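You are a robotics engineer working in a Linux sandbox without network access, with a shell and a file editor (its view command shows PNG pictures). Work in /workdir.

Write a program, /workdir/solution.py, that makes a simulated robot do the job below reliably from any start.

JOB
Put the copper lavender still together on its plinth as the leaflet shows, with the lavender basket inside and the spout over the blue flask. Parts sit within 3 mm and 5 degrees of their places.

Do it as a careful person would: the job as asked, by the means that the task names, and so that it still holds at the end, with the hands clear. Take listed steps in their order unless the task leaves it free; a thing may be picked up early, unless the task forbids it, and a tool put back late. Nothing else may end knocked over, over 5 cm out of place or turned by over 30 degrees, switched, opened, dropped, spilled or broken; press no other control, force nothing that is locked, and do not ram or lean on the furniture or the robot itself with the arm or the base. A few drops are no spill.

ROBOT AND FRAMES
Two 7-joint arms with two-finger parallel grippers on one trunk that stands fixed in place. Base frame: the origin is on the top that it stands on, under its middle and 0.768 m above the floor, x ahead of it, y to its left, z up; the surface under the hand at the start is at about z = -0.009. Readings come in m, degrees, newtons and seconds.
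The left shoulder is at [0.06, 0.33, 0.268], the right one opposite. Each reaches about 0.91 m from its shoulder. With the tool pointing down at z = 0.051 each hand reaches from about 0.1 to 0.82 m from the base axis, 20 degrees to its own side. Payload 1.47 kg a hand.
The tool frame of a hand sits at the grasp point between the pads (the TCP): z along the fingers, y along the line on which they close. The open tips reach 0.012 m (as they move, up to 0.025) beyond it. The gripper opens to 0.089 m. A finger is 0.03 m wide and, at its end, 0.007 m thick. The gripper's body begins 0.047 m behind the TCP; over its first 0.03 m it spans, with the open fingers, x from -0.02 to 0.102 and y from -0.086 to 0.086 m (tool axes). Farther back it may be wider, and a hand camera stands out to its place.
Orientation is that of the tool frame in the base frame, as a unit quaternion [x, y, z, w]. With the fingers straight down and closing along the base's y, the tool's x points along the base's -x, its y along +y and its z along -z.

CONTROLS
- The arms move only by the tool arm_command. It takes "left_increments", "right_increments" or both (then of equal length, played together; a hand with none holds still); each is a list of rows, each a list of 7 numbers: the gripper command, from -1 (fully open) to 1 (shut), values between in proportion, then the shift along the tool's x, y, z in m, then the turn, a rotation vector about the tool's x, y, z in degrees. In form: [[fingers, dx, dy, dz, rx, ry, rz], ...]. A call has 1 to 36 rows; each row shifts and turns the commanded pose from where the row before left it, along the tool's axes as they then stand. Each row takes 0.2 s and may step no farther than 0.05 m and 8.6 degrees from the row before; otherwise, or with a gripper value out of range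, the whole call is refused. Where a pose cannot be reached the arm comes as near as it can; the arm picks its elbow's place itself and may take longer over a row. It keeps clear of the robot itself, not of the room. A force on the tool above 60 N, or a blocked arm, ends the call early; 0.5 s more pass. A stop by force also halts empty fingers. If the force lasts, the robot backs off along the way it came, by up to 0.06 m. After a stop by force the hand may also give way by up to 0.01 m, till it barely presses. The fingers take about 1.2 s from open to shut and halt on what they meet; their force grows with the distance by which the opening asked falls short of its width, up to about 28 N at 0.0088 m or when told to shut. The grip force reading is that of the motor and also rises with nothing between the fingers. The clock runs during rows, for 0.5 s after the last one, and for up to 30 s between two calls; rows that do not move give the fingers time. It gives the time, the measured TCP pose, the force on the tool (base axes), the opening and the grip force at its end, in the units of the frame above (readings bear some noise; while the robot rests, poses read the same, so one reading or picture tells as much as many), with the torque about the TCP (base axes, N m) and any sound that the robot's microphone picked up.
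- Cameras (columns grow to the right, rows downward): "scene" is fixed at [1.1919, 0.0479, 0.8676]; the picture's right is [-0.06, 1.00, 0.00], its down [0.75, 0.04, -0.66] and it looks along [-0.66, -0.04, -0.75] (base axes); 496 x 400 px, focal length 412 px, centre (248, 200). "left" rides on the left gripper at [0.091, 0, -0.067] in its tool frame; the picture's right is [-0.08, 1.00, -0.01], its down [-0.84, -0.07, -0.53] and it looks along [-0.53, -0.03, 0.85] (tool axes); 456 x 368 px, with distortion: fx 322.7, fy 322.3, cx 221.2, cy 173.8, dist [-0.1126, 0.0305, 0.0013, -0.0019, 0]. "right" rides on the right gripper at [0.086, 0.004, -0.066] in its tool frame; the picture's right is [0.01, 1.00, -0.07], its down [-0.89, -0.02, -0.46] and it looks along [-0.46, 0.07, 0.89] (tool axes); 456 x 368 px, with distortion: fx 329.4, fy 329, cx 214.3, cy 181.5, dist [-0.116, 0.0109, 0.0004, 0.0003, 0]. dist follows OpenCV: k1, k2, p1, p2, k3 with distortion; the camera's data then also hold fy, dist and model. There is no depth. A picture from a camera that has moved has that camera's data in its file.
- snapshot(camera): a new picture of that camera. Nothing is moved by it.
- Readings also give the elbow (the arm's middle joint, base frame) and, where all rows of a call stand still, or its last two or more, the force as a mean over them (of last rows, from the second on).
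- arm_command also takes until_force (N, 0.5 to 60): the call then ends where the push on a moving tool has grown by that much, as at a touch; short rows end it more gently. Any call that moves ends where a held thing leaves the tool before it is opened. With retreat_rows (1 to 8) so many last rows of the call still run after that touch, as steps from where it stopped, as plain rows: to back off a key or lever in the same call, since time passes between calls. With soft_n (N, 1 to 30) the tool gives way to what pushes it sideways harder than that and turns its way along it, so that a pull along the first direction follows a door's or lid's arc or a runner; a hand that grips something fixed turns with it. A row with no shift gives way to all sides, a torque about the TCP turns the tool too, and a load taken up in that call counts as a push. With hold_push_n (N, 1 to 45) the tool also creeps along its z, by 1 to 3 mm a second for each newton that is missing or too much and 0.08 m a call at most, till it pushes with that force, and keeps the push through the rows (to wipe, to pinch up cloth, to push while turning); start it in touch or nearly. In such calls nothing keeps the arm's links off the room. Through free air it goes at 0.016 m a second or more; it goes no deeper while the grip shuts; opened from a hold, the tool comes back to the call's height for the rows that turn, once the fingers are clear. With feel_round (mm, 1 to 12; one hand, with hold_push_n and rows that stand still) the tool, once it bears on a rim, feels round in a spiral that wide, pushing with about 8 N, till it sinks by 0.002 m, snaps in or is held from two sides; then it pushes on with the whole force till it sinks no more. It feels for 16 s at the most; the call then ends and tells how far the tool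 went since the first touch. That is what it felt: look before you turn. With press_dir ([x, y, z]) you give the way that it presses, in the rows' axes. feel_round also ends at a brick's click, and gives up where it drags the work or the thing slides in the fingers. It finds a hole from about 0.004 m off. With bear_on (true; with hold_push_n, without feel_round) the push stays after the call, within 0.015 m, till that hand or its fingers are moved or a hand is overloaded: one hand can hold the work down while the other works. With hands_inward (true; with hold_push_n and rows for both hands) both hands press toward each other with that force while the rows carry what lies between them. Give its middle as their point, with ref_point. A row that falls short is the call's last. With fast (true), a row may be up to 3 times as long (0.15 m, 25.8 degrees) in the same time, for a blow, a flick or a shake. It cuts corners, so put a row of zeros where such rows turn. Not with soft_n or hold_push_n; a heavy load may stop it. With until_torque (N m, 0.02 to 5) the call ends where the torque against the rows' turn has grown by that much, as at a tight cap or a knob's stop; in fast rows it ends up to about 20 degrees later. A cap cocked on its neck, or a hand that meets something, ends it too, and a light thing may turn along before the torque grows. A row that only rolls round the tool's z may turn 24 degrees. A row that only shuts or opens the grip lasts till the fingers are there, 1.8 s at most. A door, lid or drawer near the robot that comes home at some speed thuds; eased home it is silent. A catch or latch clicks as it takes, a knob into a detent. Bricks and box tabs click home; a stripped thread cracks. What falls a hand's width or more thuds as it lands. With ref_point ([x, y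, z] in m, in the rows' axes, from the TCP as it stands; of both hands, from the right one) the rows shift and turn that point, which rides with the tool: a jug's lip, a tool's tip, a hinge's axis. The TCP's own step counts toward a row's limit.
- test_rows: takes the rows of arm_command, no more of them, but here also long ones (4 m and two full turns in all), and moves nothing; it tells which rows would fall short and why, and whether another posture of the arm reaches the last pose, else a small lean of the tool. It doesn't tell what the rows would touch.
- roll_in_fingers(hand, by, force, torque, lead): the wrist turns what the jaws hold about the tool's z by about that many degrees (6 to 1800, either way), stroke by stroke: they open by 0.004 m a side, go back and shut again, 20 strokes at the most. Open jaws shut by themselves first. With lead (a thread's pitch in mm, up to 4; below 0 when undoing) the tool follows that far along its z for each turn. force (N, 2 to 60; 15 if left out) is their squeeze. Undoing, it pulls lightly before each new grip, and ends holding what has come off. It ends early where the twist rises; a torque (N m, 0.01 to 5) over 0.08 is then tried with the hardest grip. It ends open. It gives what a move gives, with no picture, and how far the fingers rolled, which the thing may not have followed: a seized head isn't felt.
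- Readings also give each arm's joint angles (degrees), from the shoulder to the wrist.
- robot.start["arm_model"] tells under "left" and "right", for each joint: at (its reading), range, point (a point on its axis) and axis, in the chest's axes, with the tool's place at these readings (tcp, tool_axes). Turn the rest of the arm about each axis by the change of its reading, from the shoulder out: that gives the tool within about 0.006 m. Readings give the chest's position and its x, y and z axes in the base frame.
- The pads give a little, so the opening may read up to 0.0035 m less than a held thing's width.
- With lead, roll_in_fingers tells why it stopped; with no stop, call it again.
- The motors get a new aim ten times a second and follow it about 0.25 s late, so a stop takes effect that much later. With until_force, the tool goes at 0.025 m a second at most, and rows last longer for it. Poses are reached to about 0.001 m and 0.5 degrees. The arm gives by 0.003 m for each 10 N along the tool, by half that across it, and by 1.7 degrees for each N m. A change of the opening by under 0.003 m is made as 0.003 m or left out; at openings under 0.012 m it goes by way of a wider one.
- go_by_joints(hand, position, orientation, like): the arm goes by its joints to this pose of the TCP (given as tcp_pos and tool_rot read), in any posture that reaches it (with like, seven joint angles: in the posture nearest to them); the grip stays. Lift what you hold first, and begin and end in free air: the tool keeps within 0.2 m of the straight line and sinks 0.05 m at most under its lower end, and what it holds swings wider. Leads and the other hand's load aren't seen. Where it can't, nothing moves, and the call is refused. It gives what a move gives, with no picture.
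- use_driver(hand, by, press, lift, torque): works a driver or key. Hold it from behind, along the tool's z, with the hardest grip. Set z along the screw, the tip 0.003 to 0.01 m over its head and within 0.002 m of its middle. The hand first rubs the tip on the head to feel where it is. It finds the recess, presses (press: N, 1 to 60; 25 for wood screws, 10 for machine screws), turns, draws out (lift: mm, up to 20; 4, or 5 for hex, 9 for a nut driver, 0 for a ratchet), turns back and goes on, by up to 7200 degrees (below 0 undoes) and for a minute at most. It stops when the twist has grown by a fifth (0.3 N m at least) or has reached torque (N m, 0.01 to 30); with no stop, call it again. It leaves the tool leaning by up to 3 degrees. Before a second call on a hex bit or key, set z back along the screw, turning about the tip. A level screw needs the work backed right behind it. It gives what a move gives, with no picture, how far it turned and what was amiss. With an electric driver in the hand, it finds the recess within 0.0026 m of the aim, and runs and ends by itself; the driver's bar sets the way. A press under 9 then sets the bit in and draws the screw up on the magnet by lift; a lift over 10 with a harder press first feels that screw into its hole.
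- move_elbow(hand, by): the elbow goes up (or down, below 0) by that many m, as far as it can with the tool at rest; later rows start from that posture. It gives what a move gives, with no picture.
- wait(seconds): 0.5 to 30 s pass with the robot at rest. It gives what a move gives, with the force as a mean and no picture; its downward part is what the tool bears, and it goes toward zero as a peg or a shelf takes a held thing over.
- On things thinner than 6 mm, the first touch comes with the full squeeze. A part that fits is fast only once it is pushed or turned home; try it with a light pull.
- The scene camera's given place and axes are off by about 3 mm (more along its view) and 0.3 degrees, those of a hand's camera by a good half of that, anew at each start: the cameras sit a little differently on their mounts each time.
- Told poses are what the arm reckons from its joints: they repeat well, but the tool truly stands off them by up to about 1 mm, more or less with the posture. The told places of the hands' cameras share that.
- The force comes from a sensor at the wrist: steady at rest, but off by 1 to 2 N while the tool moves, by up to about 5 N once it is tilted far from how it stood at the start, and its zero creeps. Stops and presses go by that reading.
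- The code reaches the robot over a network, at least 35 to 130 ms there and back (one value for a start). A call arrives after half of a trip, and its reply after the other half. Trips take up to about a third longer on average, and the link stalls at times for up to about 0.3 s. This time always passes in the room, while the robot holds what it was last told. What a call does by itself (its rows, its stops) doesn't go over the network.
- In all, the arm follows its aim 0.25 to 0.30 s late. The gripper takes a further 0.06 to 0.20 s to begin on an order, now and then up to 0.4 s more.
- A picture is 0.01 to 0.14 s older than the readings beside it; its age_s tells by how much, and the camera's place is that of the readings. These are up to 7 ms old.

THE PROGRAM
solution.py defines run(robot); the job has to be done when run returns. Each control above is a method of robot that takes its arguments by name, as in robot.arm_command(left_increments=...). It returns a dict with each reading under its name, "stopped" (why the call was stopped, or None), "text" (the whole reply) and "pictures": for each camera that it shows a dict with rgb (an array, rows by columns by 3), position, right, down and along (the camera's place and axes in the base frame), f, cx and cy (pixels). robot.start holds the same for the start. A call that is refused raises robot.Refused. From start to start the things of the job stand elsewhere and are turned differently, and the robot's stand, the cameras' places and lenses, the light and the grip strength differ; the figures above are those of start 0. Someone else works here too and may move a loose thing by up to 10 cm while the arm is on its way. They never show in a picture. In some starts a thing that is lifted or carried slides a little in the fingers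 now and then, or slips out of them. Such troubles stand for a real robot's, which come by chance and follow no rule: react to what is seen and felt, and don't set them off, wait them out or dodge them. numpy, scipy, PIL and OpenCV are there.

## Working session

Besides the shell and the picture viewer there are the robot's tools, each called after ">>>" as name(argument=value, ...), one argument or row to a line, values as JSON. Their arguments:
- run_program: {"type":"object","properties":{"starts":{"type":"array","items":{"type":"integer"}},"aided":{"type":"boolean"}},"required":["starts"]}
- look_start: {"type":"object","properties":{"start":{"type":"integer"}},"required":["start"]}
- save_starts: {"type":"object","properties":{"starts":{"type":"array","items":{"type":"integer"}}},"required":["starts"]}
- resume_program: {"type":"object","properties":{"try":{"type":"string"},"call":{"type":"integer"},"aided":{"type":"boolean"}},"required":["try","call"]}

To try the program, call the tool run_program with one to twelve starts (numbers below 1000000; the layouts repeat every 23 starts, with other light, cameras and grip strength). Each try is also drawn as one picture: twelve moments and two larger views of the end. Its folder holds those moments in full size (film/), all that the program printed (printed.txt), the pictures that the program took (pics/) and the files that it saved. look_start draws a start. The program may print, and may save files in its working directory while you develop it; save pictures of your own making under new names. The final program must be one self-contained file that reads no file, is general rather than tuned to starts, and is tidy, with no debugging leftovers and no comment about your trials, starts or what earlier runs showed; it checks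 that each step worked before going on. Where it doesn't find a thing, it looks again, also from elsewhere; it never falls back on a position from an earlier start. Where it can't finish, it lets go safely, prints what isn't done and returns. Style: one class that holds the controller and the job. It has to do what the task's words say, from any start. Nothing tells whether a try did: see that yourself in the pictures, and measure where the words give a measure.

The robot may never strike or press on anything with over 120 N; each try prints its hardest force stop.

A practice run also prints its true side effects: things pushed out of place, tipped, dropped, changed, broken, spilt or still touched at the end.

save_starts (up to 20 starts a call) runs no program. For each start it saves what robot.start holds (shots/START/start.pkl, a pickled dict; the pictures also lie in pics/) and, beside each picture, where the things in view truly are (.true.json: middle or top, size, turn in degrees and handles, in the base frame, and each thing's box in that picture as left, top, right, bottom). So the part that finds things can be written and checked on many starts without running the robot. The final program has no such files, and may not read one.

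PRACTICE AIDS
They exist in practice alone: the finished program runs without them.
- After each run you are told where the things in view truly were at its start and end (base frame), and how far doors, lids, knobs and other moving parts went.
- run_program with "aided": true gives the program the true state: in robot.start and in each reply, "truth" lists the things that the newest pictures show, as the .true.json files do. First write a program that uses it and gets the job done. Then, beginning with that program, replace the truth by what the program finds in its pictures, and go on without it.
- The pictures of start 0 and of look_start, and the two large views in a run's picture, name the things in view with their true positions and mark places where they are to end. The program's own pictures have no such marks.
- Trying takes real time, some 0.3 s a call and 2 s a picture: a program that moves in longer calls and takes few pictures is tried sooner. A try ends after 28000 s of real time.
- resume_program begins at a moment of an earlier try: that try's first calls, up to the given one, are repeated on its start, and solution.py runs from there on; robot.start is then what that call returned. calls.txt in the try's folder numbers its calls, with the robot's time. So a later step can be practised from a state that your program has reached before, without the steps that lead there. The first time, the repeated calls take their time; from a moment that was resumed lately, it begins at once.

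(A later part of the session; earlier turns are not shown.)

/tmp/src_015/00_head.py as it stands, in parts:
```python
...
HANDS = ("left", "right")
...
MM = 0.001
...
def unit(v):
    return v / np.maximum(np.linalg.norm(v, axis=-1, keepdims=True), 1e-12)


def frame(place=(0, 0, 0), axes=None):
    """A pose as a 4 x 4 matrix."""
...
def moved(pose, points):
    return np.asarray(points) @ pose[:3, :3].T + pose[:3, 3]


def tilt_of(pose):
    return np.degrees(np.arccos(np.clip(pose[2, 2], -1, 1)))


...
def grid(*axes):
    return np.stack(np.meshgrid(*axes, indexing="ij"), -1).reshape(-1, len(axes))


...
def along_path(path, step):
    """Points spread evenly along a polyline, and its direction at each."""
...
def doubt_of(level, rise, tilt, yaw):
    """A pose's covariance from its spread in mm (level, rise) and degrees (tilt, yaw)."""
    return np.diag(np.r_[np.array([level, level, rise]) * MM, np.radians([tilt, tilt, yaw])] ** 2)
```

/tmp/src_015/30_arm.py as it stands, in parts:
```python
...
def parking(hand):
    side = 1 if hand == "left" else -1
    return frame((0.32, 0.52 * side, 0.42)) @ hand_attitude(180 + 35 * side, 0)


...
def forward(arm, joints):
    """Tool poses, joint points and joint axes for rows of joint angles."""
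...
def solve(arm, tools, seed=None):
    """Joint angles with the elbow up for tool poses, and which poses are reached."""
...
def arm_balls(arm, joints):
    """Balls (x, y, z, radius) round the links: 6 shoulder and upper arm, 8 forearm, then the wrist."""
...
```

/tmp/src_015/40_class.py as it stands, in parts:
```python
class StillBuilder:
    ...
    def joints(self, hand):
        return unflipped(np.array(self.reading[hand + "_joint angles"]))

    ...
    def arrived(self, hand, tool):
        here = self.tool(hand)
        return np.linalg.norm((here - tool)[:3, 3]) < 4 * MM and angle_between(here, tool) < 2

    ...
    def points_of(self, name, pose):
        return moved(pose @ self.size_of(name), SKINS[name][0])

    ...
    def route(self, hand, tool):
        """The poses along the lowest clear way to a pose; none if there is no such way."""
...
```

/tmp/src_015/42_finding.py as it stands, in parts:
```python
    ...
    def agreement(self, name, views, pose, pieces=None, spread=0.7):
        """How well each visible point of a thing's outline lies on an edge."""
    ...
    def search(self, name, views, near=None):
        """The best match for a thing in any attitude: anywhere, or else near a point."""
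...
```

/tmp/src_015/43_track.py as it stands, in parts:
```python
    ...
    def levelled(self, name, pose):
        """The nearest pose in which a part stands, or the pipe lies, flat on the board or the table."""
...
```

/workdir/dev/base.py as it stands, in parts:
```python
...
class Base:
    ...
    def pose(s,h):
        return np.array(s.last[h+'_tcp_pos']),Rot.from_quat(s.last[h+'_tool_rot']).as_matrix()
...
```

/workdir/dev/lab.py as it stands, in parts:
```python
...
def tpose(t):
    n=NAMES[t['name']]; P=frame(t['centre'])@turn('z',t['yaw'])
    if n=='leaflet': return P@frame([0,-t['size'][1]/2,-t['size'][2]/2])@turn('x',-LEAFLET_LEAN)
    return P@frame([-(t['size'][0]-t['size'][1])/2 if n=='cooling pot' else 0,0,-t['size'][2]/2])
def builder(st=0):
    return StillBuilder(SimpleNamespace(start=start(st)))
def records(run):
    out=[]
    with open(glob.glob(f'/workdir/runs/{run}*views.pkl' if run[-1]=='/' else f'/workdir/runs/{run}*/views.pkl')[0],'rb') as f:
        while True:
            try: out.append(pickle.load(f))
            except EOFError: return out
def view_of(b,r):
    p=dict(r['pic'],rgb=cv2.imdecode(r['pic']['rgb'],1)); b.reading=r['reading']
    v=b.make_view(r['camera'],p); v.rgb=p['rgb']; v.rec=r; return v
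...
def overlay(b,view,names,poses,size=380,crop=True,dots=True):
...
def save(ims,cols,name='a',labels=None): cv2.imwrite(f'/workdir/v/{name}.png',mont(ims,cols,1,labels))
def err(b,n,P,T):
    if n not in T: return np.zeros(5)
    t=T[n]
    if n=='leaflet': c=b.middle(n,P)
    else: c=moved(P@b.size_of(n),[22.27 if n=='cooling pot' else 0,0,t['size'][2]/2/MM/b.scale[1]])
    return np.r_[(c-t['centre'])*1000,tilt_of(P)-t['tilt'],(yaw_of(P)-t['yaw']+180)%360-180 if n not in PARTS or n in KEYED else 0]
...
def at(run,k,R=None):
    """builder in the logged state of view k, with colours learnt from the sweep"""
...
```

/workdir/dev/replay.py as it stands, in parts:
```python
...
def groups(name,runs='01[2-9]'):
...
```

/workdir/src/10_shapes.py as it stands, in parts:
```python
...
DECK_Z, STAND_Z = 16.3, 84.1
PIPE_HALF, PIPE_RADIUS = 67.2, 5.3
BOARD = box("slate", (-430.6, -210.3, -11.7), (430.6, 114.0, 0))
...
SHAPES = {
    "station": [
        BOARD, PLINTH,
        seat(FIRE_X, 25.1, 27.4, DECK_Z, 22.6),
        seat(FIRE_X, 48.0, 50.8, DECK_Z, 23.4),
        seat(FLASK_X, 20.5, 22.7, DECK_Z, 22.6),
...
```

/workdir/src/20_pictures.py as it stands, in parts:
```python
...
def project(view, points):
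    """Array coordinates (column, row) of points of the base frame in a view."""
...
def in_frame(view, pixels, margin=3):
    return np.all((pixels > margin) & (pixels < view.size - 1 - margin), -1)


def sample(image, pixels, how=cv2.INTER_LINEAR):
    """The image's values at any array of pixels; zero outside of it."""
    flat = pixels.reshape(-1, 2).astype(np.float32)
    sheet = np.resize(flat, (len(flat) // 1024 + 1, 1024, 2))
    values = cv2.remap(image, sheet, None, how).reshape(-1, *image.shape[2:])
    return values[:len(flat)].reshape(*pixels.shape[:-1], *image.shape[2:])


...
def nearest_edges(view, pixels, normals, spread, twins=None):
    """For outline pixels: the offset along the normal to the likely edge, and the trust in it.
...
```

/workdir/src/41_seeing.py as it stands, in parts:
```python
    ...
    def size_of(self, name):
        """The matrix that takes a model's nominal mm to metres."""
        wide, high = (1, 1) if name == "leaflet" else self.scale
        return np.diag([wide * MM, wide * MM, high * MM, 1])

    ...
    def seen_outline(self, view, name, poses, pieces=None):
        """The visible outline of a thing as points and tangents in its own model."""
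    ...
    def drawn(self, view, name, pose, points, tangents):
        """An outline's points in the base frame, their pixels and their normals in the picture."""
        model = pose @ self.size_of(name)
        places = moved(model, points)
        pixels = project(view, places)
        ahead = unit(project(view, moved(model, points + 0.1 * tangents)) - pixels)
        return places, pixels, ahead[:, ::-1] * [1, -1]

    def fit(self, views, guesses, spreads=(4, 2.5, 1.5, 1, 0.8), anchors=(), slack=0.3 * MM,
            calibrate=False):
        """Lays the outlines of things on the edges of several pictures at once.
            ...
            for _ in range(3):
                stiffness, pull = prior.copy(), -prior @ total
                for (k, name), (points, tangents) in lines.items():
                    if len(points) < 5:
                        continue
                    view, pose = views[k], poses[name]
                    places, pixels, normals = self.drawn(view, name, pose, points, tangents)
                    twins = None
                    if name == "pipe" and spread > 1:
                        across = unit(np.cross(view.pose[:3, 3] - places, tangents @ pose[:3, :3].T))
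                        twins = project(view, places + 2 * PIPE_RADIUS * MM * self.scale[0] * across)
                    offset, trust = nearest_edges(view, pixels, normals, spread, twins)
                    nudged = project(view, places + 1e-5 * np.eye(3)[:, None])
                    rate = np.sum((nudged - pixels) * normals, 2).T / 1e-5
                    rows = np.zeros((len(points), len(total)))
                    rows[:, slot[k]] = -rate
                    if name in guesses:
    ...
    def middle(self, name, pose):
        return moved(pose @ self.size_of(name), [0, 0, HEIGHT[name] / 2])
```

```bash
cd /workdir/dev && cat > t1.py <<'EOF'
from replay import *
ims=[];labs=[]
for run,e,b,V,T in groups('pipe','015'):
    if (run,e) not in (('015_start19',175),('015_start20',155),('015_start20',166)): continue
    t=T['pipe']
    if t['tilt']<5: P=tpose(t)
    else:
        P=b.levelled('pipe',b.poses['pipe']); P[:2,3]+=(t['centre']-b.middle('pipe',P))[:2]
    print(run,e,b.scale,t['size'],'start',err(b,'pipe',b.poses['pipe'],T),'q truth',[b.agreement('pipe',[v],P).mean().round(2) for v in V])
    for sp in ((1,.7),(1.5,1,.7,.7),(6,4,2.5,1.5,1,.7)):
        F=b.fit(V,{'pipe':(P,doubt_of(4,3,6,6))},sp,anchors=['station'],slack=.5*MM)['pipe']
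        print('  ',err(b,'pipe',F,T),[b.agreement('pipe',[v],F).mean().round(2) for v in V],[v.slack*1000 for v in V])
    for v in V: ims.append(overlay(b,v,['pipe'],{**b.poses,'pipe':P},480)); labs.append(f'{run} {e} {v.camera}')
save(ims,3,labels=labs)
EOF
python3 t1.py
```

```text
015_start19 175 [0.98 1.02] [0.145, 0.01, 0.104] start [-1.23  3.87  0.25  4.16 -1.73] q truth [np.float64(0.5), np.float64(0.44), np.float64(0.27)]
   [ 0.9  -0.54  1.48  2.09  0.61] [np.float64(0.5), np.float64(0.48), np.float64(0.31)] [array([0.26, 0.23, 0.59]), array([-0.79,  1.23, -0.14]), array([-0.98,  0.03,  1.15])]
   [ 0.88 -0.54  1.52  2.    0.59] [np.float64(0.51), np.float64(0.48), np.float64(0.31)] [array([0.26, 0.22, 0.59]), array([-0.8 ,  1.25, -0.14]), array([-0.99,  0.03,  1.14])]
   [ 0.88 -0.55  1.5   2.04  0.59] [np.float64(0.51), np.float64(0.48), np.float64(0.31)] [array([0.26, 0.22, 0.6 ]), array([-0.81,  1.26, -0.15]), array([-0.99,  0.02,  1.14])]
015_start20 155 [1.03 1.01] [0.152, 0.011, 0.103] start [ 0.75  1.01  0.57  0.66 -0.24] q truth [np.float64(0.55), np.float64(0.38), np.float64(0.47)]
   [-0.29  0.49  0.75  0.41 -0.36] [np.float64(0.57), np.float64(0.38), np.float64(0.52)] [array([-0.25,  0.07, -0.41]), array([-0.95,  0.9 ,  0.55]), array([-0.5 ,  0.2 , -0.05])]
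   [-0.38  0.51  0.79  0.57 -0.37] [np.float64(0.56), np.float64(0.37), np.float64(0.52)] [array([-0.24,  0.07, -0.4 ]), array([-0.95,  0.9 ,  0.55]), array([-0.54,  0.2 , -0.05])]
   [-1.81  0.82  0.79  2.97 -1.16] [np.float64(0.58), np.float64(0.39), np.float64(0.52)] [array([-0.23,  0.04, -0.4 ]), array([-0.95,  0.92,  0.62]), array([-0.64,  0.19, -0.16])]
015_start20 166 [1.03 1.01] [0.152, 0.011, 0.103] start [ 0.66 -3.46 -1.9  -2.98 -0.46] q truth [np.float64(0.2), np.float64(0.35), np.float64(0.36)]
   [ 0.64 -0.52 -1.44 -1.21 -0.65] [np.float64(0.25), np.float64(0.43), np.float64(0.44)] [array([0.24, 1.31, 1.11]), array([-0.38,  0.19,  0.27]), array([0.06, 1.28, 0.69])]
   [ 0.62 -0.6  -2.01 -1.85 -0.79] [np.float64(0.28), np.float64(0.42), np.float64(0.44)] [array([0.26, 1.32, 1.16]), array([-0.41,  0.17,  0.24]), array([0.05, 1.27, 0.66])]
   [ 1.11 -0.71 -4.63 -4.79 -1.25] [np.float64(0.29), np.float64(0.36), np.float64(0.46)] [array([0.27, 1.33, 1.18]), array([-0.44,  0.18,  0.22]), array([0.05, 1.26, 0.65])]
```

View /workdir/v/a.png

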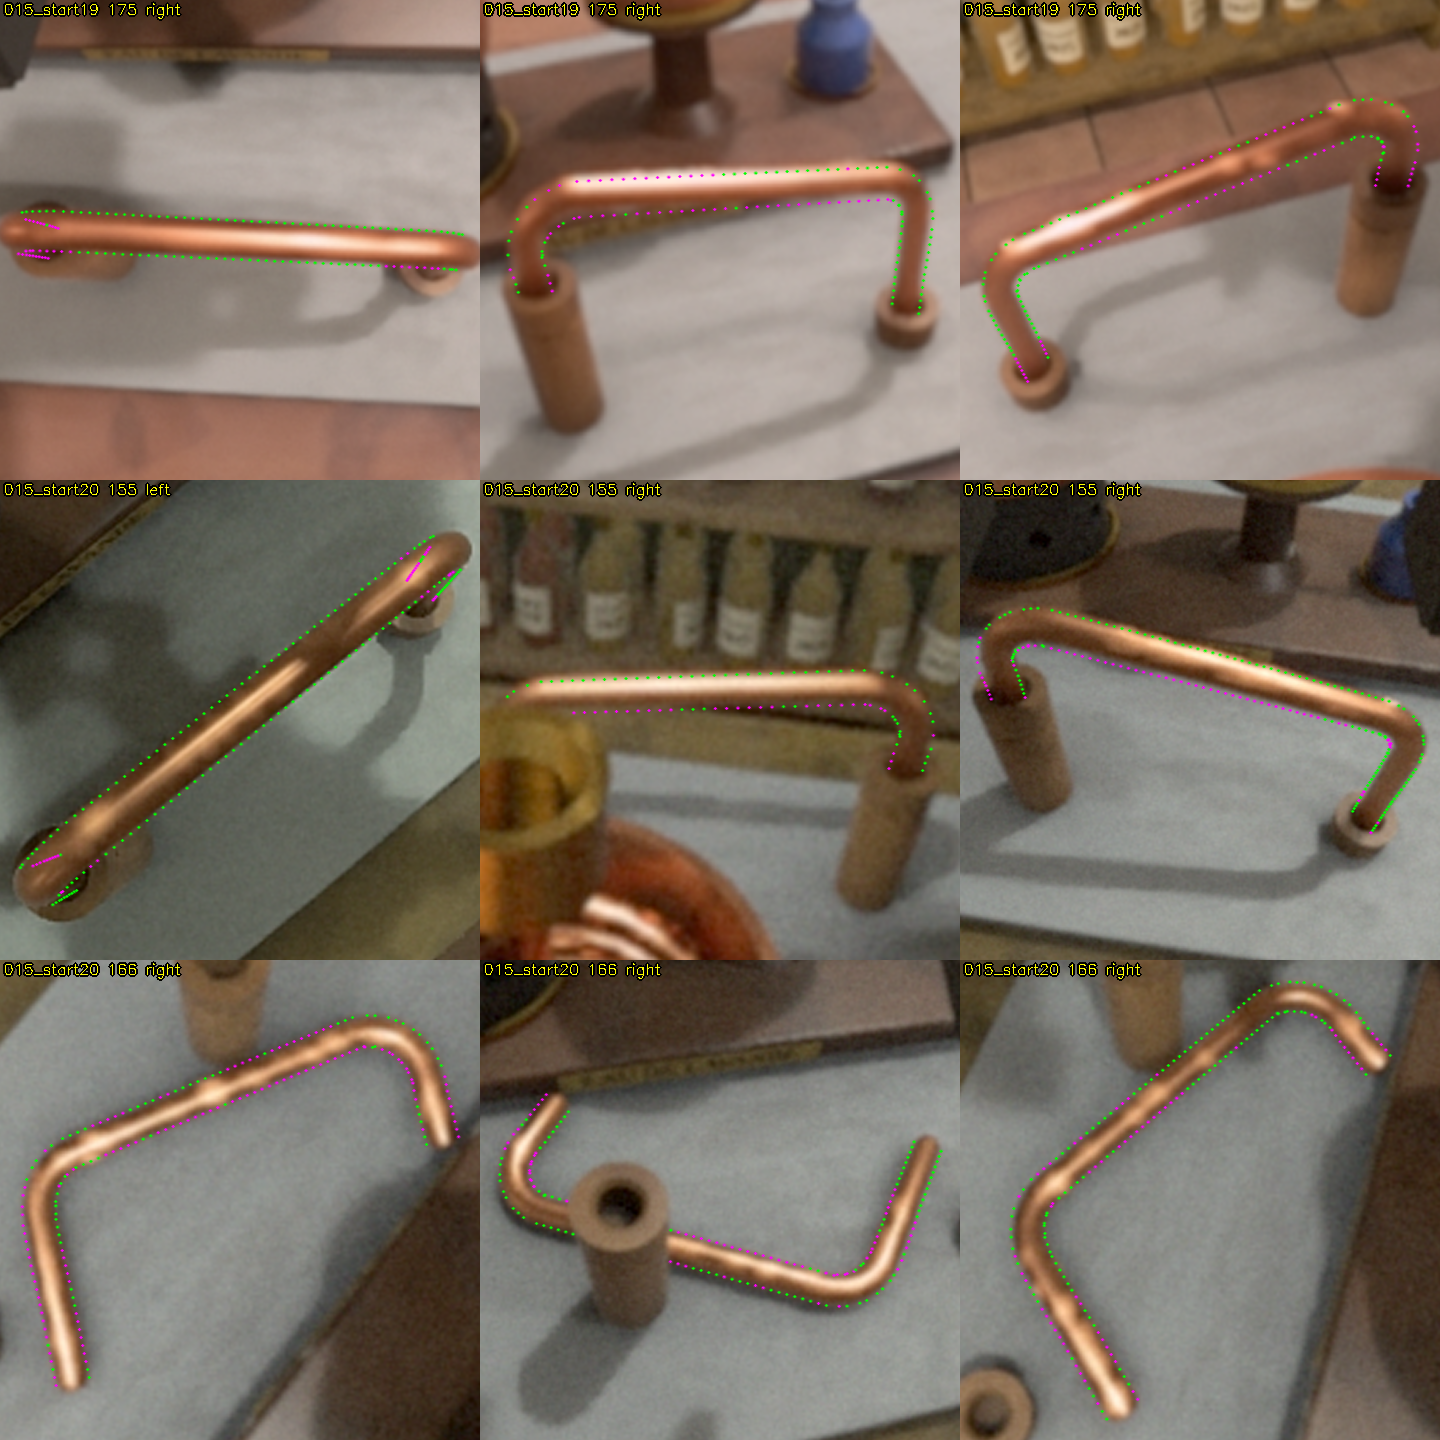

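```bash
cd /workdir/dev && cat > t1.py <<'EOF'
from replay import *
import lab
piece=SHAPES['pipe'][0]; path,tg=along_path(piece.path,1.0); piece.radius=4.8; lab.PIPE_RADIUS=4.8
rows=[]
for run,e,b,V,T in groups('pipe'):
    t=T['pipe']
    if run=='014_start9' and e>130 or run=='015_start20' and e>180: continue
    if t['tilt']<2: P=tpose(t)
    elif t['tilt']>88 and tilt_of(b.poses['pipe'])>70:
        P=b.levelled('pipe',b.poses['pipe']); P[:2,3]+=(t['centre']-b.middle('pipe',P))[:2]
    else: continue
    F=b.fit(V,{'pipe':(P,doubt_of(1,1,.7,.7))},(2.5,1.5,1,.7),anchors=['station'],slack=.5*MM)['pipe']
    for v in V:
        pts,tn=b.seen_outline(v,'pipe',{**b.poses,'pipe':F})
        if len(pts)<5: continue
        pl,px,nr=b.drawn(v,'pipe',F,pts,tn); off,w=nearest_edges(v,px,nr,1.2)
        k=cKDTree(path).query(pts)[1]; out=unit(pts-path[k]); M=F@b.size_of('pipe')
        rate=np.sum((project(v,moved(M,pts+.01*out))-px)*nr,1)/.01
        inplane=np.cross(tg[k],[0,1,0])
        rows.append(np.c_[k,off/rate,w,np.sum(out*inplane,1),np.full(len(k),b.scale[0])])
D=np.vstack(rows)
for s in range(0,len(path),6):
    d=D[(D[:,0]>=s)&(D[:,0]<s+6)]; A=np.c_[np.ones(len(d)),d[:,3]]*d[:,2:3]
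    print(s,path[min(s+3,len(path)-1)],'r,outward',np.linalg.lstsq(A,d[:,1]*d[:,2],rcond=None)[0]+[4.8,0],'w',d[:,2].mean().round(2),len(d))
print(np.polyfit(D[:,4]-1,D[:,1],1,w=D[:,2]))
EOF
python3 t1.py
```

```text
0 [-67.2   0.   55.5] r,outward [ 4.63 -0.09] w 0.55 245
6 [-67.2   0.   61.5] r,outward [ 4.87 -0.12] w 0.54 527
12 [-67.2   0.   67.5] r,outward [ 4.84 -0.08] w 0.54 922
18 [-67.45   0.    73.49] r,outward [ 4.8  -0.39] w 0.66 930
24 [-66.94   0.    79.41] r,outward [ 4.94 -0.08] w 0.77 778
30 [-64.96   0.    85.03] r,outward [4.93 0.1 ] w 0.75 714
36 [-61.56   0.    89.94] r,outward [4.94 0.18] w 0.78 716
42 [-56.79   0.    93.55] r,outward [4.97 0.14] w 0.81 760
48 [-51.17   0.    95.45] r,outward [ 4.93 -0.03] w 0.83 923
54 [-45.31   0.    95.26] r,outward [ 4.9  -0.12] w 0.85 968
60 [-39.43   0.    94.08] r,outward [4.89 0.  ] w 0.89 902
66 [-33.54   0.    92.89] r,outward [ 4.87 -0.03] w 0.87 907
72 [-27.66   0.    91.71] r,outward [ 4.86 -0.01] w 0.86 923
78 [-21.78   0.    90.53] r,outward [ 4.85 -0.01] w 0.85 893
84 [-15.9    0.    89.35] r,outward [ 4.83 -0.02] w 0.88 939
90 [-10.01   0.    88.17] r,outward [ 4.83 -0.06] w 0.86 896
96 [-4.13  0.   86.98] r,outward [ 4.83 -0.03] w 0.85 905
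102 [ 1.75  0.   85.8 ] r,outward [ 4.8  -0.04] w 0.84 924
108 [ 7.64  0.   84.62] r,outward [ 4.81 -0.02] w 0.85 924
114 [13.52  0.   83.44] r,outward [ 4.82 -0.02] w 0.83 931
120 [19.4   0.   82.25] r,outward [ 4.82 -0.03] w 0.83 925
126 [25.28  0.   81.07] r,outward [ 4.84 -0.01] w 0.84 922
132 [31.17  0.   79.89] r,outward [ 4.83 -0.03] w 0.84 928
138 [37.05  0.   78.71] r,outward [ 4.8  -0.05] w 0.83 917
144 [42.93  0.   77.53] r,outward [ 4.78 -0.07] w 0.84 908
150 [48.81  0.   76.34] r,outward [ 4.79 -0.04] w 0.83 963
156 [54.7   0.   75.16] r,outward [ 4.84 -0.07] w 0.8 901
162 [59.96  0.   72.31] r,outward [ 4.92 -0.03] w 0.82 943
168 [63.96  0.   67.87] r,outward [4.92 0.09] w 0.83 822
174 [66.33  0.   62.35] r,outward [4.9  0.17] w 0.86 746
180 [67.45  0.   56.47] r,outward [ 4.9  -0.07] w 0.87 667
186 [67.69  0.   50.49] r,outward [ 4.9 -0.3] w 0.84 756
192 [67.67  0.   44.49] r,outward [ 4.89 -0.28] w 0.85 717
198 [67.54  0.   38.5 ] r,outward [ 4.88 -0.16] w 0.86 742
204 [67.3  0.  32.5] r,outward [4.81 0.06] w 0.86 761
210 [67.2  0.  26.5] r,outward [4.77 0.16] w 0.85 713
216 [67.2  0.  20.5] r,outward [4.79 0.05] w 0.76 689
222 [67.2  0.  14.5] r,outward [4.91 0.12] w 0.61 732
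228 [67.2  0.   8.5] r,outward [ 5.   -0.03] w 0.52 456
234 [67.2  0.   2.5] r,outward [4.96 0.02] w 0.58 242
[-1.62  0.06]
```

```bash
cd /workdir/dev && sed -i 's/PIPE_HALF, PIPE_RADIUS = 67.2, 5.3/PIPE_HALF, PIPE_RADIUS = 67.2, 4.85/' ../src/10_shapes.py && export OMP_NUM_THREADS=1; python3 replay.py pipe | grep -v "014_start9 1[3-5]"; sed -i 's/if name == "pipe" and spread > 1:/if name == "pipe" and spread > 100:/' ../src/41_seeing.py;  python3 replay.py pipe | grep -v "014_start9 1[3-5]"
```

```text
012_start0 117 [-0.59 -0.19 -0.93  0.38 -0.22] tilt 0 0.4 1
014_start27 106 [ 0.13 -0.53  2.28  0.11  0.25] tilt 0 0.58 1
014_start54 102 [-0.79  1.92  1.12  2.1  -0.74] tilt 0 0.61 1
014_start60 100 [ 0.43 -0.86  1.96  0.91 -0.44] tilt 0 0.62 1
014_start9 112 LOST 0.28 22
014_start9 124 [ 0.34  2.56 -0.16 -1.    0.65] tilt 91 0.75 1
014_start9 127 [ 0.22  2.7  -0.01 -1.    0.41] tilt 91 0.69 1
015_start10 258 [ 1.11 -1.66 -0.34  3.7  -3.28] tilt 70 0.5 22
015_start19 175 [-2.41  2.37  1.87  4.98 -1.24] tilt 0 0.51 1
015_start20 155 [-1.38  0.83  1.08  2.41 -0.93] tilt 0 0.57 1
015_start20 183 [ 0.43 -1.98  0.12 -1.   -0.61] tilt 91 0.53 1
015_start20 192 [ 0.45 -2.01  0.13 -1.   -0.85] tilt 91 0.48 1
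78 median abs [0.4  0.71 0.47 0.79 0.38 0.56] rms [0.65 1.32 0.85 1.12 0.59 0.58] minq [0.4  0.44 0.44 0.45 0.46]
012_start0 117 [-0.61 -0.17 -0.95  0.42 -0.25] tilt 0 0.39 1
014_start27 106 [ 0.13 -0.54  2.29  0.1   0.25] tilt 0 0.58 1
014_start60 100 [ 0.38 -0.85  1.96  1.   -0.45] tilt 0 0.62 1
014_start9 112 LOST 0.25 22
014_start9 124 [ 0.34  2.56 -0.16 -1.    0.64] tilt 91 0.74 1
014_start9 127 [ 0.2   2.71 -0.01 -1.    0.45] tilt 91 0.65 1
015_start10 258 [ 1.06 -1.33 -0.43  3.59 -2.89] tilt 70 0.48 22
015_start10 278 [  40.17  -49.74   10.49   17.68 -179.69] tilt 73 0.55 22
015_start19 175 [-2.4   2.4   1.88  4.98 -1.22] tilt 0 0.51 1
015_start20 155 [-1.22  0.77  1.07  2.14 -0.9 ] tilt 0 0.57 1
015_start20 169 [ 2.   -3.02 -5.51 -2.61 -1.6 ] tilt 91 0.42 22
015_start20 172 [ 1.67 -1.25 -5.87 -6.63 -1.75] tilt 91 0.44 1
015_start20 180 [ 2.03 -2.57 -4.59 -0.47 -0.4 ] tilt 91 0.45 1
015_start20 183 [ 0.43 -2.02  0.1  -1.   -0.67] tilt 91 0.53 1
015_start20 189 [ 0.06 -2.    0.15 -1.   -0.85] tilt 91 0.5 1
015_start20 192 [ 0.47 -2.07  0.12 -1.   -0.89] tilt 91 0.48 1
015_start20 198 [ 0.87 -2.48 -6.11 -8.33 -1.74] tilt 91 0.44 1
78 median abs [0.39 0.72 0.71 0.81 0.38 0.56] rms [1.25 1.73 1.82 1.93 1.21 0.58] minq [0.39 0.42 0.44 0.44 0.44]
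```

```bash
cd /workdir/dev && sed -i 's/if name == "pipe" and spread > 100:/if name == "pipe" and spread > 1:/' ../src/41_seeing.py; cat > t1.py <<'EOF'
import glob,re,collections
D=collections.defaultdict(list)
for d in sorted(glob.glob('/workdir/runs/01[3-5]*/log.txt')):
    L=[l for l in open(d) if 'lift_elbow' not in l and 'swing' not in l]
    for i,l in enumerate(L):
        m=re.search(r'see_held:(.*?) err',l)
        if m and not re.search('see_held|MISHAP|INJECT',L[i+1]):
            j=i+1; v=[]
            while 'lower:' in L[j]: v.append(float(L[j].split()[-1])); j+=1
            D[m[1]].append((v[-1] if v else 0, 'R' if 'see_held' in L[j] else '', '' if v else d.split('/')[-2]))
for n,v in D.items(): print(n,' '.join(f'{a}{b}{c and "("+c+")"}' for a,b,c in sorted(v)))
EOF
python3 t1.py; grep -n "stopped in row 25" -B14 -A3 ../runs/015_start19/replies.txt | cut -c1-260 | tail -24
```

```text
burner 5.3 5.7 5.8 5.9 6.0 6.0 6.2 6.2 6.3 6.3 6.3 6.4 6.4 6.4 6.5 6.5 6.6 6.6 6.9 6.9 7.0 7.5
fire ring 5.0 5.3 5.3 5.4 5.4 5.5 5.6 5.8 5.8 5.8 5.8 5.9 5.9 6.1 6.1 6.1 6.3 6.3 6.4 6.5 6.6 6.8
boiler 2.1R 5.7 5.9 5.9 5.9 6.0 6.1 6.1 6.2 6.2 6.3 6.4 6.5 6.7 6.7 6.7 6.8 6.8 6.8 6.9 7.0 7.1 7.4
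column 0(015_start10) 5.8 5.9 6.2 6.3 6.5 6.7 6.8 6.9 7.0 7.0 7.1 7.1 7.1 7.2 7.2 7.2 7.4 7.4 7.4 7.6 7.8 8.5 9.4 13.3R 15.7R
basket 0(015_start19) 2.1R 4.7 4.8 4.9 4.9 5.2 5.2 5.3 5.4 5.4 5.4 5.5 5.5 5.7 5.8 5.8 5.8 6.0 6.0 6.0 6.1 6.2 6.4 6.5 6.9 7.7 8.6
dome 5.5 5.9 6.0 6.1 6.2 6.3 6.3 6.3 6.4 6.4 6.4 6.5 6.5 6.6 6.6 6.7 6.8 6.8 6.9 6.9 7.3 7.4
flask 3.5 5.4 5.4 5.6 5.6 5.7 5.8 5.8 5.8 5.9 6.0 6.1 6.3 6.3 6.5 6.6 6.6 6.8 6.8 7.0 7.2 7.7 8.3
cooling pot 0(013_start13) 0(014_start27) 0(014_start39) 5.9 6.1 6.1 6.3 6.4 6.4 6.4 6.4 6.5 6.5 6.6 6.9 6.9 6.9 7.0 7.0 7.1 7.2 7.3 7.6 7.8 7.9
coil 5.3 5.4 5.6 5.7 5.8 5.9 5.9 6.1 6.1 6.3 6.3 6.3 6.4 6.4 6.5 6.6 6.8 6.8 6.9 7.2 7.2
pipe 0(015_start10) 4.3R 4.6 5.9 6.0 6.0 6.1 6.1 6.2 6.5 6.5 6.6 6.7 6.7 6.8 6.8 6.8 6.8R 7.0 7.1 7.2R 7.4 8.0R 8.2R 9.7R
175-232 arm_command [10] ['seek:basket', 'send:left'] ['left_increments'] stopped=None "time: 386.4\nleft_tcp_pos: [0.6988, 0.3312, 0.2136]\nleft_tool_rot: [0.751, 0.629, -0.153, 0.131]\nleft_contact_force: [0.1, 0.4, 0.3]\nleft_moment: [-0.04, 0.0, -0.02]\nle
176-233 arm_command [2] ['seek:basket', 'send:left'] ['left_increments'] stopped=None "time: 387.4\nleft_tcp_pos: [0.6985, 0.332, 0.2128]\nleft_tool_rot: [0.751, 0.629, -0.152, 0.13]\nleft_contact_force: [0.1, 0.6, 0.1]\nleft_mean force: [0.09, 0.64, 0.12]\nle
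177-235 arm_command [12] ['inspect:basket', 'send:left'] ['left_increments'] stopped=None "time: 392.2\nleft_tcp_pos: [0.6595, 0.1697, 0.1858]\nleft_tool_rot: [0.967, 0.169, 0.186, -0.034]\nleft_contact_force: [0.1, 1.0, -0.5]\nleft_moment: [-0.1, 0.01, -0.04]
178-236 arm_command [2] ['inspect:basket', 'send:left'] ['left_increments'] stopped=None "time: 393.2\nleft_tcp_pos: [0.6596, 0.17, 0.1859]\nleft_tool_rot: [0.967, 0.17, 0.186, -0.034]\nleft_contact_force: [0.0, 0.9, -0.5]\nleft_mean force: [0.08, 0.92, -0.51]
179-238 arm_command [9] ['inspect:basket', 'send:left'] ['left_increments'] stopped=None "time: 396.0\nleft_tcp_pos: [0.7118, 0.262, 0.1722]\nleft_tool_rot: [0.756, 0.635, -0.123, 0.104]\nleft_contact_force: [0.0, 0.6, -0.4]\nleft_moment: [-0.09, 0.0, -0.01]\n
180-239 arm_command [2] ['inspect:basket', 'send:left'] ['left_increments'] stopped=None "time: 397.0\nleft_tcp_pos: [0.7117, 0.2621, 0.1721]\nleft_tool_rot: [0.757, 0.634, -0.122, 0.103]\nleft_contact_force: [-0.1, 0.5, -0.4]\nleft_mean force: [-0.07, 0.52, -
181-241 arm_command [34] ['pick:basket', 'send:left'] ['left_increments'] stopped=None "time: 423.8\nleft_tcp_pos: [0.6694, 0.1701, 0.1064]\nleft_tool_rot: [0.017, 0.974, 0.133, 0.183]\nleft_contact_force: [0.0, 0.7, -0.5]\nleft_moment: [-0.03, 0.0, -0.03]\nle
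182-242 arm_command [2] ['pick:basket', 'send:left'] ['left_increments'] stopped=None "time: 424.8\nleft_tcp_pos: [0.6694, 0.1704, 0.1065]\nleft_tool_rot: [0.016, 0.974, 0.132, 0.183]\nleft_contact_force: [0.0, 0.5, -0.3]\nleft_mean force: [-0.06, 0.57, -0.4]\
183-245 arm_command [15] ['pick:basket', 'lower:left', 'send:left'] ['left_increments', 'until_force'] stopped=None "time: 428.7\nleft_tcp_pos: [0.6958, 0.1878, 0.0434]\nleft_tool_rot: [0.01, 0.974, 0.129, 0.184]\nleft_contact_force: [0.0, 0.7, -0.3]\nleft_mom
184-246 arm_command [1] ['pick:basket', 'send:left'] ['left_increments'] stopped=None "time: 429.5\nleft_tcp_pos: [0.6958, 0.1888, 0.0436]\nleft_tool_rot: [0.015, 0.974, 0.132, 0.183]\nleft_contact_force: [0.0, 0.7, -0.5]\nleft_moment: [-0.05, -0.01, -0.03]\nl
185-247 arm_command [1] ['pick:basket', 'send:left'] ['left_increments'] stopped=None "time: 430.3\nleft_tcp_pos: [0.6957, 0.1886, 0.0434]\nleft_tool_rot: [0.014, 0.974, 0.128, 0.184]\nleft_contact_force: [-0.2, 0.9, -0.5]\nleft_moment: [-0.07, -0.03, -0.05]\n
186-248 arm_command [2] ['pick:basket', 'send:left'] ['left_increments'] stopped=None "time: 431.9\nleft_tcp_pos: [0.6957, 0.1886, 0.0435]\nleft_tool_rot: [0.014, 0.974, 0.128, 0.184]\nleft_contact_force: [-0.3, 1.0, -0.3]\nleft_mean force: [-0.19, 0.98, -0.34
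187-249 arm_command [11] ['pick:basket', 'send:left'] ['left_increments'] stopped=None "time: 434.8\nleft_tcp_pos: [0.6705, 0.1709, 0.1144]\nleft_tool_rot: [0.014, 0.974, 0.128, 0.184]\nleft_contact_force: [0.1, 0.6, -0.9]\nleft_moment: [-0.04, 0.02, -0.03]\nl
188-250 arm_command [2] ['pick:basket', 'see_held:basket', 'send:left'] ['left_increments'] stopped=None "time: 435.8\nleft_tcp_pos: [0.6707, 0.171, 0.1141]\nleft_tool_rot: [0.014, 0.974, 0.128, 0.184]\nleft_contact_force: [0.0, 0.6, -1.0]\nleft_mean force: [0
189:252 arm_command [25] ['put:basket', 'send:left'] ['left_increments'] stopped=stopped in row 25 (left hand): the arm was blocked (forearm on something outside); the commanded pose is now the measured one "time: 442.7\nleft_tcp_pos: [0.7899, 0.2502, 0.1109]\
190-253 arm_command [13] ['put:basket', 'swing_over:left', 'send:left'] ['left_increments'] stopped=None "time: 445.9\nleft_tcp_pos: [0.7901, 0.2502, 0.49]\nleft_tool_rot: [0.765, -0.332, 0.516, 0.197]\nleft_contact_force: [0.3, 2.5, -0.4]\nleft_moment: [-0.08
191-254 go_by_joints [] ['put:basket', 'swing_over:left'] ['hand', 'position', 'orientation', 'like'] stopped=None 'time: 447.4\nleft_tcp_pos: [0.7835, 0.2432, 0.4904]\nleft_tool_rot: [0.772, -0.322, 0.505, 0.211]\nleft_contact_force: [-0.3, 2.7, 0.2]\nleft_mo
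192-255 arm_command [15] ['put:basket', 'send:left'] ['left_increments'] stopped=None "time: 451.1\nleft_tcp_pos: [0.783, 0.2432, 0.0496]\nleft_tool_rot: [0.774, -0.319, 0.505, 0.21]\nleft_contact_force: [0.6, 2.5, -0.2]\nleft_moment: [-0.08, 0.08, -0.32]\nlef
```

```bash
cd /workdir/dev && sed -n 16,133p ../src/30_arm.py; grep -n -A4 "see_held:cooling" ../runs/014_start39/log.txt | cut -c1-170 | tail -6; grep -B2 -A3 "v87 " ../runs/015_start10/log.txt | cut -c1-150; grep -A4 "v63 " ../runs/015_start19/log.txt | cut -c1-150
```

```text
def hand_attitude(heading, lean):
    """Fingers down and the camera facing the heading; lean tips the fingers that way."""
    return turn("z", heading) @ turn("y", -lean) @ FINGERS_DOWN


def parking(hand):
    side = 1 if hand == "left" else -1
    return frame((0.32, 0.52 * side, 0.42)) @ hand_attitude(180 + 35 * side, 0)


def other_hand(hand):
    return HANDS[hand == "left"]


def arm_from(model, chest, hand):
    points = moved(chest, model["point"])
    return SimpleNamespace(
        at=np.array(model["at"]), points=points, shoulder=points[0],
        axes=unit(np.array(model["axis"])) @ chest[:3, :3].T,
        tool=chest @ frame(model["tcp"], Rotation.from_matrix(model["tool_axes"]).as_matrix().T),
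        mirror=np.array([-1, 1, -1, 1, -1, 1, -1]) if hand == "left" else np.ones(7))


def forward(arm, joints):
    """Tool poses, joint points and joint axes for rows of joint angles."""
    angles = np.radians(np.atleast_2d(joints) - arm.at)
    turned, shift = np.tile(np.eye(3), (len(angles), 1, 1)), np.zeros((len(angles), 3))
    points, axes = [], []
    for point, axis, angle in zip(arm.points, arm.axes, angles.T[..., None, None]):
        points.append(turned @ point + shift)
        axes.append(turned @ axis)
        cross = np.cross(np.eye(3), axis)
        turned = turned @ (np.eye(3) + np.sin(angle) * cross + (1 - np.cos(angle)) * (cross @ cross))
        shift = points[-1] - turned @ point
    motion = np.tile(np.eye(4), (len(angles), 1, 1))
    motion[:, :3, :3], motion[:, :3, 3] = turned, shift
    return motion @ arm.tool, np.stack(points, 1), np.stack(axes, 1)


def solve(arm, tools, seed=None):
    """Joint angles with the elbow up for tool poses, and which poses are reached."""
    tools = np.asarray(tools)
    joints = np.tile([0.0, 10, 0, 110, 0, 60, 0], (len(tools), 1))
    if seed is None:
        wrist = tools[:, :3, 3] - 0.247 * tools[:, :3, 2] - arm.shoulder
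        joints[:, 0] = np.degrees(np.arctan2(wrist[:, 1], wrist[:, 0]))
        heading = np.degrees(np.arctan2(-tools[:, 0, 1], tools[:, 1, 1]))
        joints[:, 6] = (joints[:, 0] - heading) % 360 - 180
        joints *= arm.mirror
    else:
        joints[:] = seed
    busy = np.arange(len(tools))
    for _ in range(18):
        reached, points, axes = forward(arm, joints[busy])
        twist = tools[busy, :3, :3] @ reached[:, :3, :3].transpose(0, 2, 1)
        miss = np.hstack([tools[busy, :3, 3] - reached[:, :3, 3],
                          0.3 * Rotation.from_matrix(twist).as_rotvec()])
        rates = np.concatenate([np.cross(axes, reached[:, None, :3, 3] - points), 0.3 * axes], 2)
        square = rates.transpose(0, 2, 1) @ rates + 2e-4 * np.eye(6)
        step = np.degrees(rates @ np.linalg.solve(square, miss[..., None]))[..., 0]
        step *= 20 / np.abs(step).max(1, keepdims=True).clip(20)
        unsolved = np.linalg.norm(miss, axis=1) > 1e-4
        busy = busy[unsolved]
        joints[busy] = np.clip(joints[busy] + step[unsolved], JOINT_LOW, JOINT_HIGH)
        if not len(busy):
            break
    return joints, ~np.isin(np.arange(len(tools)), busy)


def unflipped(joints):
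    """The same posture, told with the upper arm not twisted half round."""
    if abs(joints[2]) < TWISTED:
        return joints
    return np.r_[joints[0] % 360 - 180, -joints[1], joints[2] % 360 - 180, joints[3:]]


def strain(joints):
    """A cost for postures that are twisted, folded up or stretched out."""
    _, lift, swivel, elbow, roll, _, spin = np.moveaxis(joints, -1, 0)
    return ((spin / 150) ** 4 + (roll / 90) ** 2 + (swivel / 70) ** 2
            + (np.maximum(55 - elbow, 0) / 15) ** 2 + (np.maximum(elbow - 152, 0) / 10) ** 2
            + (np.maximum(-50 - lift, 0) / 25) ** 2)


def arm_balls(arm, joints):
    """Balls (x, y, z, radius) round the links: 6 shoulder and upper arm, 8 forearm, then the wrist."""
    tools, points, axes = forward(arm, joints)
    shoulder, elbow, wrist = points[:, 0], points[:, 3], points[:, 4]
    forearm = axes[:, 4] * np.sum((elbow - wrist) * axes[:, 4], 1, keepdims=True)
    balls = [(shoulder + 0.07 * axes[:, 1] + share * (elbow - shoulder), 0.065) for share in (0, 0.25)]
    balls += [(shoulder + share * (elbow - shoulder), 0.075) for share in (0.25, 0.5, 0.75, 1)]
    balls += [(wrist + share * forearm, 0.058) for share in np.linspace(1, 0.125, 8)]
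    balls += [(wrist, 0.075)]
    balls += [(tools[:, :3, 3] - back * tools[:, :3, 2], 0.06) for back in (0.26, 0.22, 0.18)]
    return np.stack([np.c_[centre, np.full(len(centre), radius)] for centre, radius in balls], 1)


def ball_gap(points, balls):
    """The distance from each point to the nearest of the balls."""
    squared = (np.sum(points ** 2, -1)[..., None] - 2 * points @ balls[:, :3].T
               + np.sum(balls[:, :3] ** 2, 1))
    return (np.sqrt(np.abs(squared)) - balls[:, 3]).min(-1)


def backed(tool, distance):
    return tool @ frame((0, 0, -distance))


def lifted(pose, height):
    return frame(UP * height) @ pose


class Mishap(Exception):
    """A step did not work out; the text tells what was seen or felt."""


58:[709s v93 cpu0.2] see_held:cooling pot err [ 1.3 -0.8  1.1] tilt 0.6/0 dyaw -0.7 grip [-0.2  0.6 57. ] [-165.1   -0.3    0.2] w 76.4 q [71. 61. 61.]
59:[714s v94 cpu0.2] see_held:cooling pot err [2.  0.8 1.2] tilt 0.1/0 dyaw -0.8 grip [-0.   0.5 57. ] [-165.2   -0.2    0.2] w 76.4 q [62. 62.]
60-[722s v94 cpu0.0] lower:left 7.0
61-[737s v97 cpu1.5] inspect:cooling pot err [ 1.3 -0.4  0.1] tilt 0.3/0 dyaw -0.4 off [ 0.3 -1.2  0.3] tilt 0.3 yaw -0.3 misfit 0.39 q 0.68/1
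62-[760s v101 cpu2.3] inspect:coil err [ 0.9 -0.5  0.9] tilt 0.0/0 dyaw -0.1 at [692 254   6] tilt 0.0 q 0.54/2
63-[760s v101 cpu0.6] choose_grasp:coil goals 1 cost 0.0 left lean 0 w 22.3 grip [  0.   -0.  123.7]
[623s v83 cpu5.5] choose_grasp:column goals 84 cost 10.6 left lean 60 w 56.8 grip [38.4 -0.  29.6]
[657s v86 cpu0.4] see_held:column err [-1.7  0.3 -1.9] tilt 88.8/89 grip [36.8 -0.3 32.4] [-165.    58.3   -1.1] w 55.6 q [55. 44. 44. 24. 44. 27. 26.
[666s v87 cpu0.3] see_held:column err [-1.4 -0.1 -5.7] tilt 10.9/12 grip [40.9 -1.1 36.6] [-165.    57.1   -1.3] w 55.6 q [40. 50.  0. 37. 42.  0. 20.
[687s v89 cpu0.7] inspect:column err [-1.3  0.1 -0.3] tilt 0.0/0 at [791 236  10] tilt 0.0 q 0.50/1
[687s v89 cpu0.7] choose_grasp:column goals 24 cost 0.8 left lean 10 w 56.8 grip [-7.7  0.  51.1]
[705s v92 cpu0.2] see_held:column err [0.8 0.4 0.1] tilt 0.6/0 grip [-7.4  0.3 51.2] [-0.  -9.8  0. ] w 56.8 q [54. 52. 51.]
[452s v63 cpu0.1] see_held:basket err [-0.8  0.3  0.7] tilt 0.8/2 grip [-19.9   0.9  23.8] [ 15. -67.  -0.] w 44.4 q [58. 55.]
[460s v63 cpu0.0] lower:left 6.0
[471s v65 cpu0.6] inspect:basket err [-0.3  0.   0.6] tilt 0.0/0 at [792 233   8] tilt 0.0 q 0.57/1
[471s v65 cpu0.7] choose_grasp:basket goals 24 cost 2.7 left lean 10 w 13.1 grip [-18.9   0.   81. ]
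[487s v68 cpu0.1] see_held:basket err [-0.9 -1.   0.5] tilt 0.4/0 grip [-19.    0.6  81. ] [-120.   -10.4   -0.2] w 13.2 q [63. 65. 64.]
[494s v69 cpu0.1] see_held:basket err [-0.6  0.5  0.1] tilt 0.5/1 grip [-19.2   0.4  80.9] [-120.   -10.1   -0.3] w 13.2 q [61. 61.]
```

```bash
cd /workdir/dev && grep -h -A1 "see_held:cooling" ../runs/014_start{27,39}/log.txt ../runs/013_start13/log.txt | grep -v "see_held\|lower\|--" | cut -c1-200; cat > t1.py <<'EOF'
from lab import *
import re
b,R=at('015_start19',62)
l=[l for l in open('/workdir/runs/015_start19/replies.txt') if 'stopped in row 25' in l][0]
g=lambda k:np.array(eval(re.search(k+r': (\[.*?\])',l)[1]))
q=g('left_joint angles'); T=frame(g('left_tcp_pos'),Rotation.from_quat(g('left_tool_rot')).as_matrix()); a=b.arms['left']
print('start',b.joints('left'));print('real',q,'elbow',g('left_elbow')); p=solve(a,[T])[0]; print('plan',p,forward(a,p)[1][0,3])
tree=cKDTree(b.points_of('leaflet',b.poses['leaflet']))
for j in (q,p):
    B=arm_balls(a,j)[0]; print((tree.query(B[:,:3])[0]-B[:,3])*1000); print(B[[5,6,10,14],:3])
goal=T.copy(); goal[:3,3]=[.783,.2432,.0496]
way=b.route('left',goal); print(len(way)); j=b.joints('left')
for w in way:
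    j=solve(a,[w],j)[0][0]
print('sequential',j)
EOF
python3 t1.py
```

```text
[636s v88 cpu9.0] route:left NONE [ 140.4 -193.    95.2] [492.   39.3 167.8]
[638s v86 cpu8.7] route:left NONE [  21.3 -130.9   92.5] [640.9 423.4  77.1]
[592s v80 cpu5.9] route:left NONE [ 142.1 -236.   100.9] [462.8  53.5 178.9]
start [   5.4   30.4   16.5  101.1  -45.4   42.1 -130.5]
real [ -43.6   65.9   61.8   92.7   52.1    8.1 -122.2] elbow [0.29 0.49 0.36]
plan [[ -28.39   51.46   36.82   89.28   84.32   25.   -135.61]] [0.3  0.42 0.42]
[224.48 172.91 110.32  65.88  51.88  54.59  90.38  58.81  36.53  30.84  44.55  67.9   91.42 114.81 121.28 104.73 128.59 152.52]
[[0.29 0.49 0.36]
 [0.35 0.54 0.39]
 [0.47 0.44 0.32]
 [0.59 0.35 0.24]]
[210.05 157.92 112.25  70.9   61.32  83.89 146.33 120.75 102.1   92.87  94.85 107.2  121.86 136.46 134.07 105.14 129.03 152.96]
[[0.3  0.42 0.42]
 [0.35 0.45 0.47]
 [0.48 0.4  0.36]
 [0.6  0.36 0.25]]
25
sequential [ -43.71   75.53   63.74   91.17   51.92    4.54 -130.7 ]
```

```bash
cd /workdir/dev && cat >> t1.py <<'EOF'
ims=[]
for k in (61,):
    v=view_of(b,R[k]); im=cv2.resize(v.rgb[:,:,::-1],None,fx=2.4,fy=2.4,interpolation=cv2.INTER_CUBIC)
    for B in arm_balls(a,q)[0][5:]:
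        c=project(v,B[:3])*2.4; cv2.circle(im,tuple(np.int32(c)),int(2.4*B[3]*v.focal[0]/np.linalg.norm(B[:3]-v.pose[:3,3])),(255,0,0),1)
    for p in project(v,b.points_of('leaflet',b.poses['leaflet'])[::9])*2.4: cv2.circle(im,tuple(np.int32(p)),1,(0,0,255))
    print(v.camera,R[k]['truth']['leaflet'],err(b,'leaflet',b.poses['leaflet'],R[k]['truth']))
cv2.imwrite('/workdir/v/a.png',im[100:750,450:])
EOF
python3 t1.py | tail -1
```

```text
scene {'name': 'leaflet', 'centre': [0.473, 0.503, 0.128], 'size': [0.42, 0.193, 0.265], 'yaw': 52.0, 'tilt': 0, 'foot_top_z': [-0.005, 0.261]} [ 18.06 -13.49   4.81  30.02  -0.33]
```

View /workdir/v/a.png

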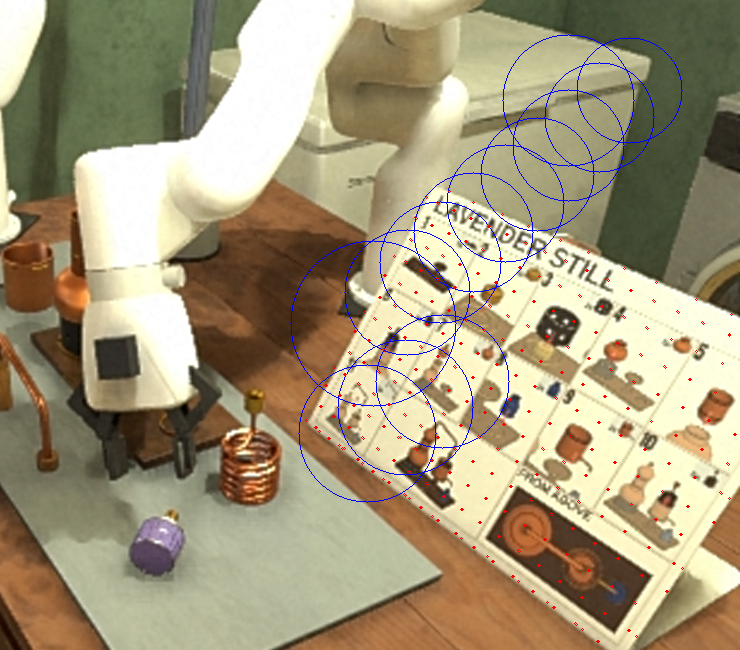

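```bash
cd /workdir/dev && cat > carve.py <<'EOF'
from lab import *
ticks=np.arange(-.14,.141,.008)
def frames(a,q):
    T,P,A=(x[0] for x in forward(a,q)); out=[]
    # link3: origin elbow, z along upper arm (to shoulder), y = axis 4 ; link4: z along forearm to wrist, y = axis 4; link5: origin wrist, z toward elbow, y = axis 6 ; link6: origin wrist, z tool, y axis 6
    for o,z,y in((P[3],A[2]*np.sign(A[2]@(P[0]-P[3])),A[3]),(P[3],A[4]*np.sign(A[4]@(P[4]-P[3])),A[3]),(P[4],A[4]*np.sign(A[4]@(P[3]-P[4])),A[5]),(P[4],T[:3,2],A[5])):
        out.append(frame(o,np.c_[np.cross(y,z),y,z]))
    return out
zs=np.arange(-.1,.24,.008); G=grid(ticks,ticks,zs)
hit={h:np.zeros((4,len(G))) for h in HANDS}; cnt={h:np.zeros((4,len(G))) for h in HANDS}
b=builder(0)
for d in sorted(glob.glob('/workdir/runs/01[345]*/views.pkl')):
    R=records(d.split('/')[-2]+'/'); S=[r for r in R if r['camera']=='scene']; del R
    b.mount_fix=S[-1]['fix']
    for r in S[2:22]:
        v=view_of(b,r); c=v.colours-r.get('more',{}).get('casts',b.casts)['scene']
        white=np.float32((abs(c[...,0]-.08)<.2)&(abs(c[...,1])<.12)&(c[...,2]>-.45))
        for h in HANDS:
            if b.arrived(h,parking(h)): continue
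            for k,F in enumerate(frames(b.arms[h],np.array(r['reading'][h+'_joint angles']))):
                px=project(v,moved(F,G)); ok=in_frame(v,px); hit[h][k]+=sample(white,px)*ok; cnt[h][k]+=ok
pickle.dump((hit,cnt),open('/tmp/carve.pkl','wb'))
ims=[];labs=[]
for h in HANDS:
    for k in range(4):
        f=(hit[h][k]/(cnt[h][k]+1)).reshape(len(ticks),len(ticks),len(zs)); print(h,k,cnt[h][k].mean())
        for ax in(0,1):
            m=np.clip((f.max(ax)/f.max()-.7)/.3,0,1); im=cv2.applyColorMap(cv2.resize(np.uint8(m*255),None,fx=8,fy=8,interpolation=cv2.INTER_NEAREST),cv2.COLORMAP_VIRIDIS)
            for t in(-.1,-.05,0,.05,.1): cv2.line(im,(0,int((t+.144)*1000)),(400,int((t+.144)*1000)),(0,0,255) if t==0 else (128,128,128))
            for t in np.arange(-.05,.24,.05): cv2.line(im,(int((t+.104)*1000),0),(int((t+.104)*1000),400),(0,0,255) if abs(t)<.01 else (128,128,128))
            ims.append(im); labs.append(f'{h} link{k+3} '+('y' if ax==0 else 'x')+' down, z right')
save(ims,4,labels=labs)
EOF
python3 carve.py
```

```text
left 0 97.23442434682745
left 1 95.01929012345678
left 2 118.85741458512776
left 3 134.63282371518807
right 0 59.169806919322426
right 1 59.078273040482344
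right 2 83.13224949755957
right 3 98.74382716049382
```

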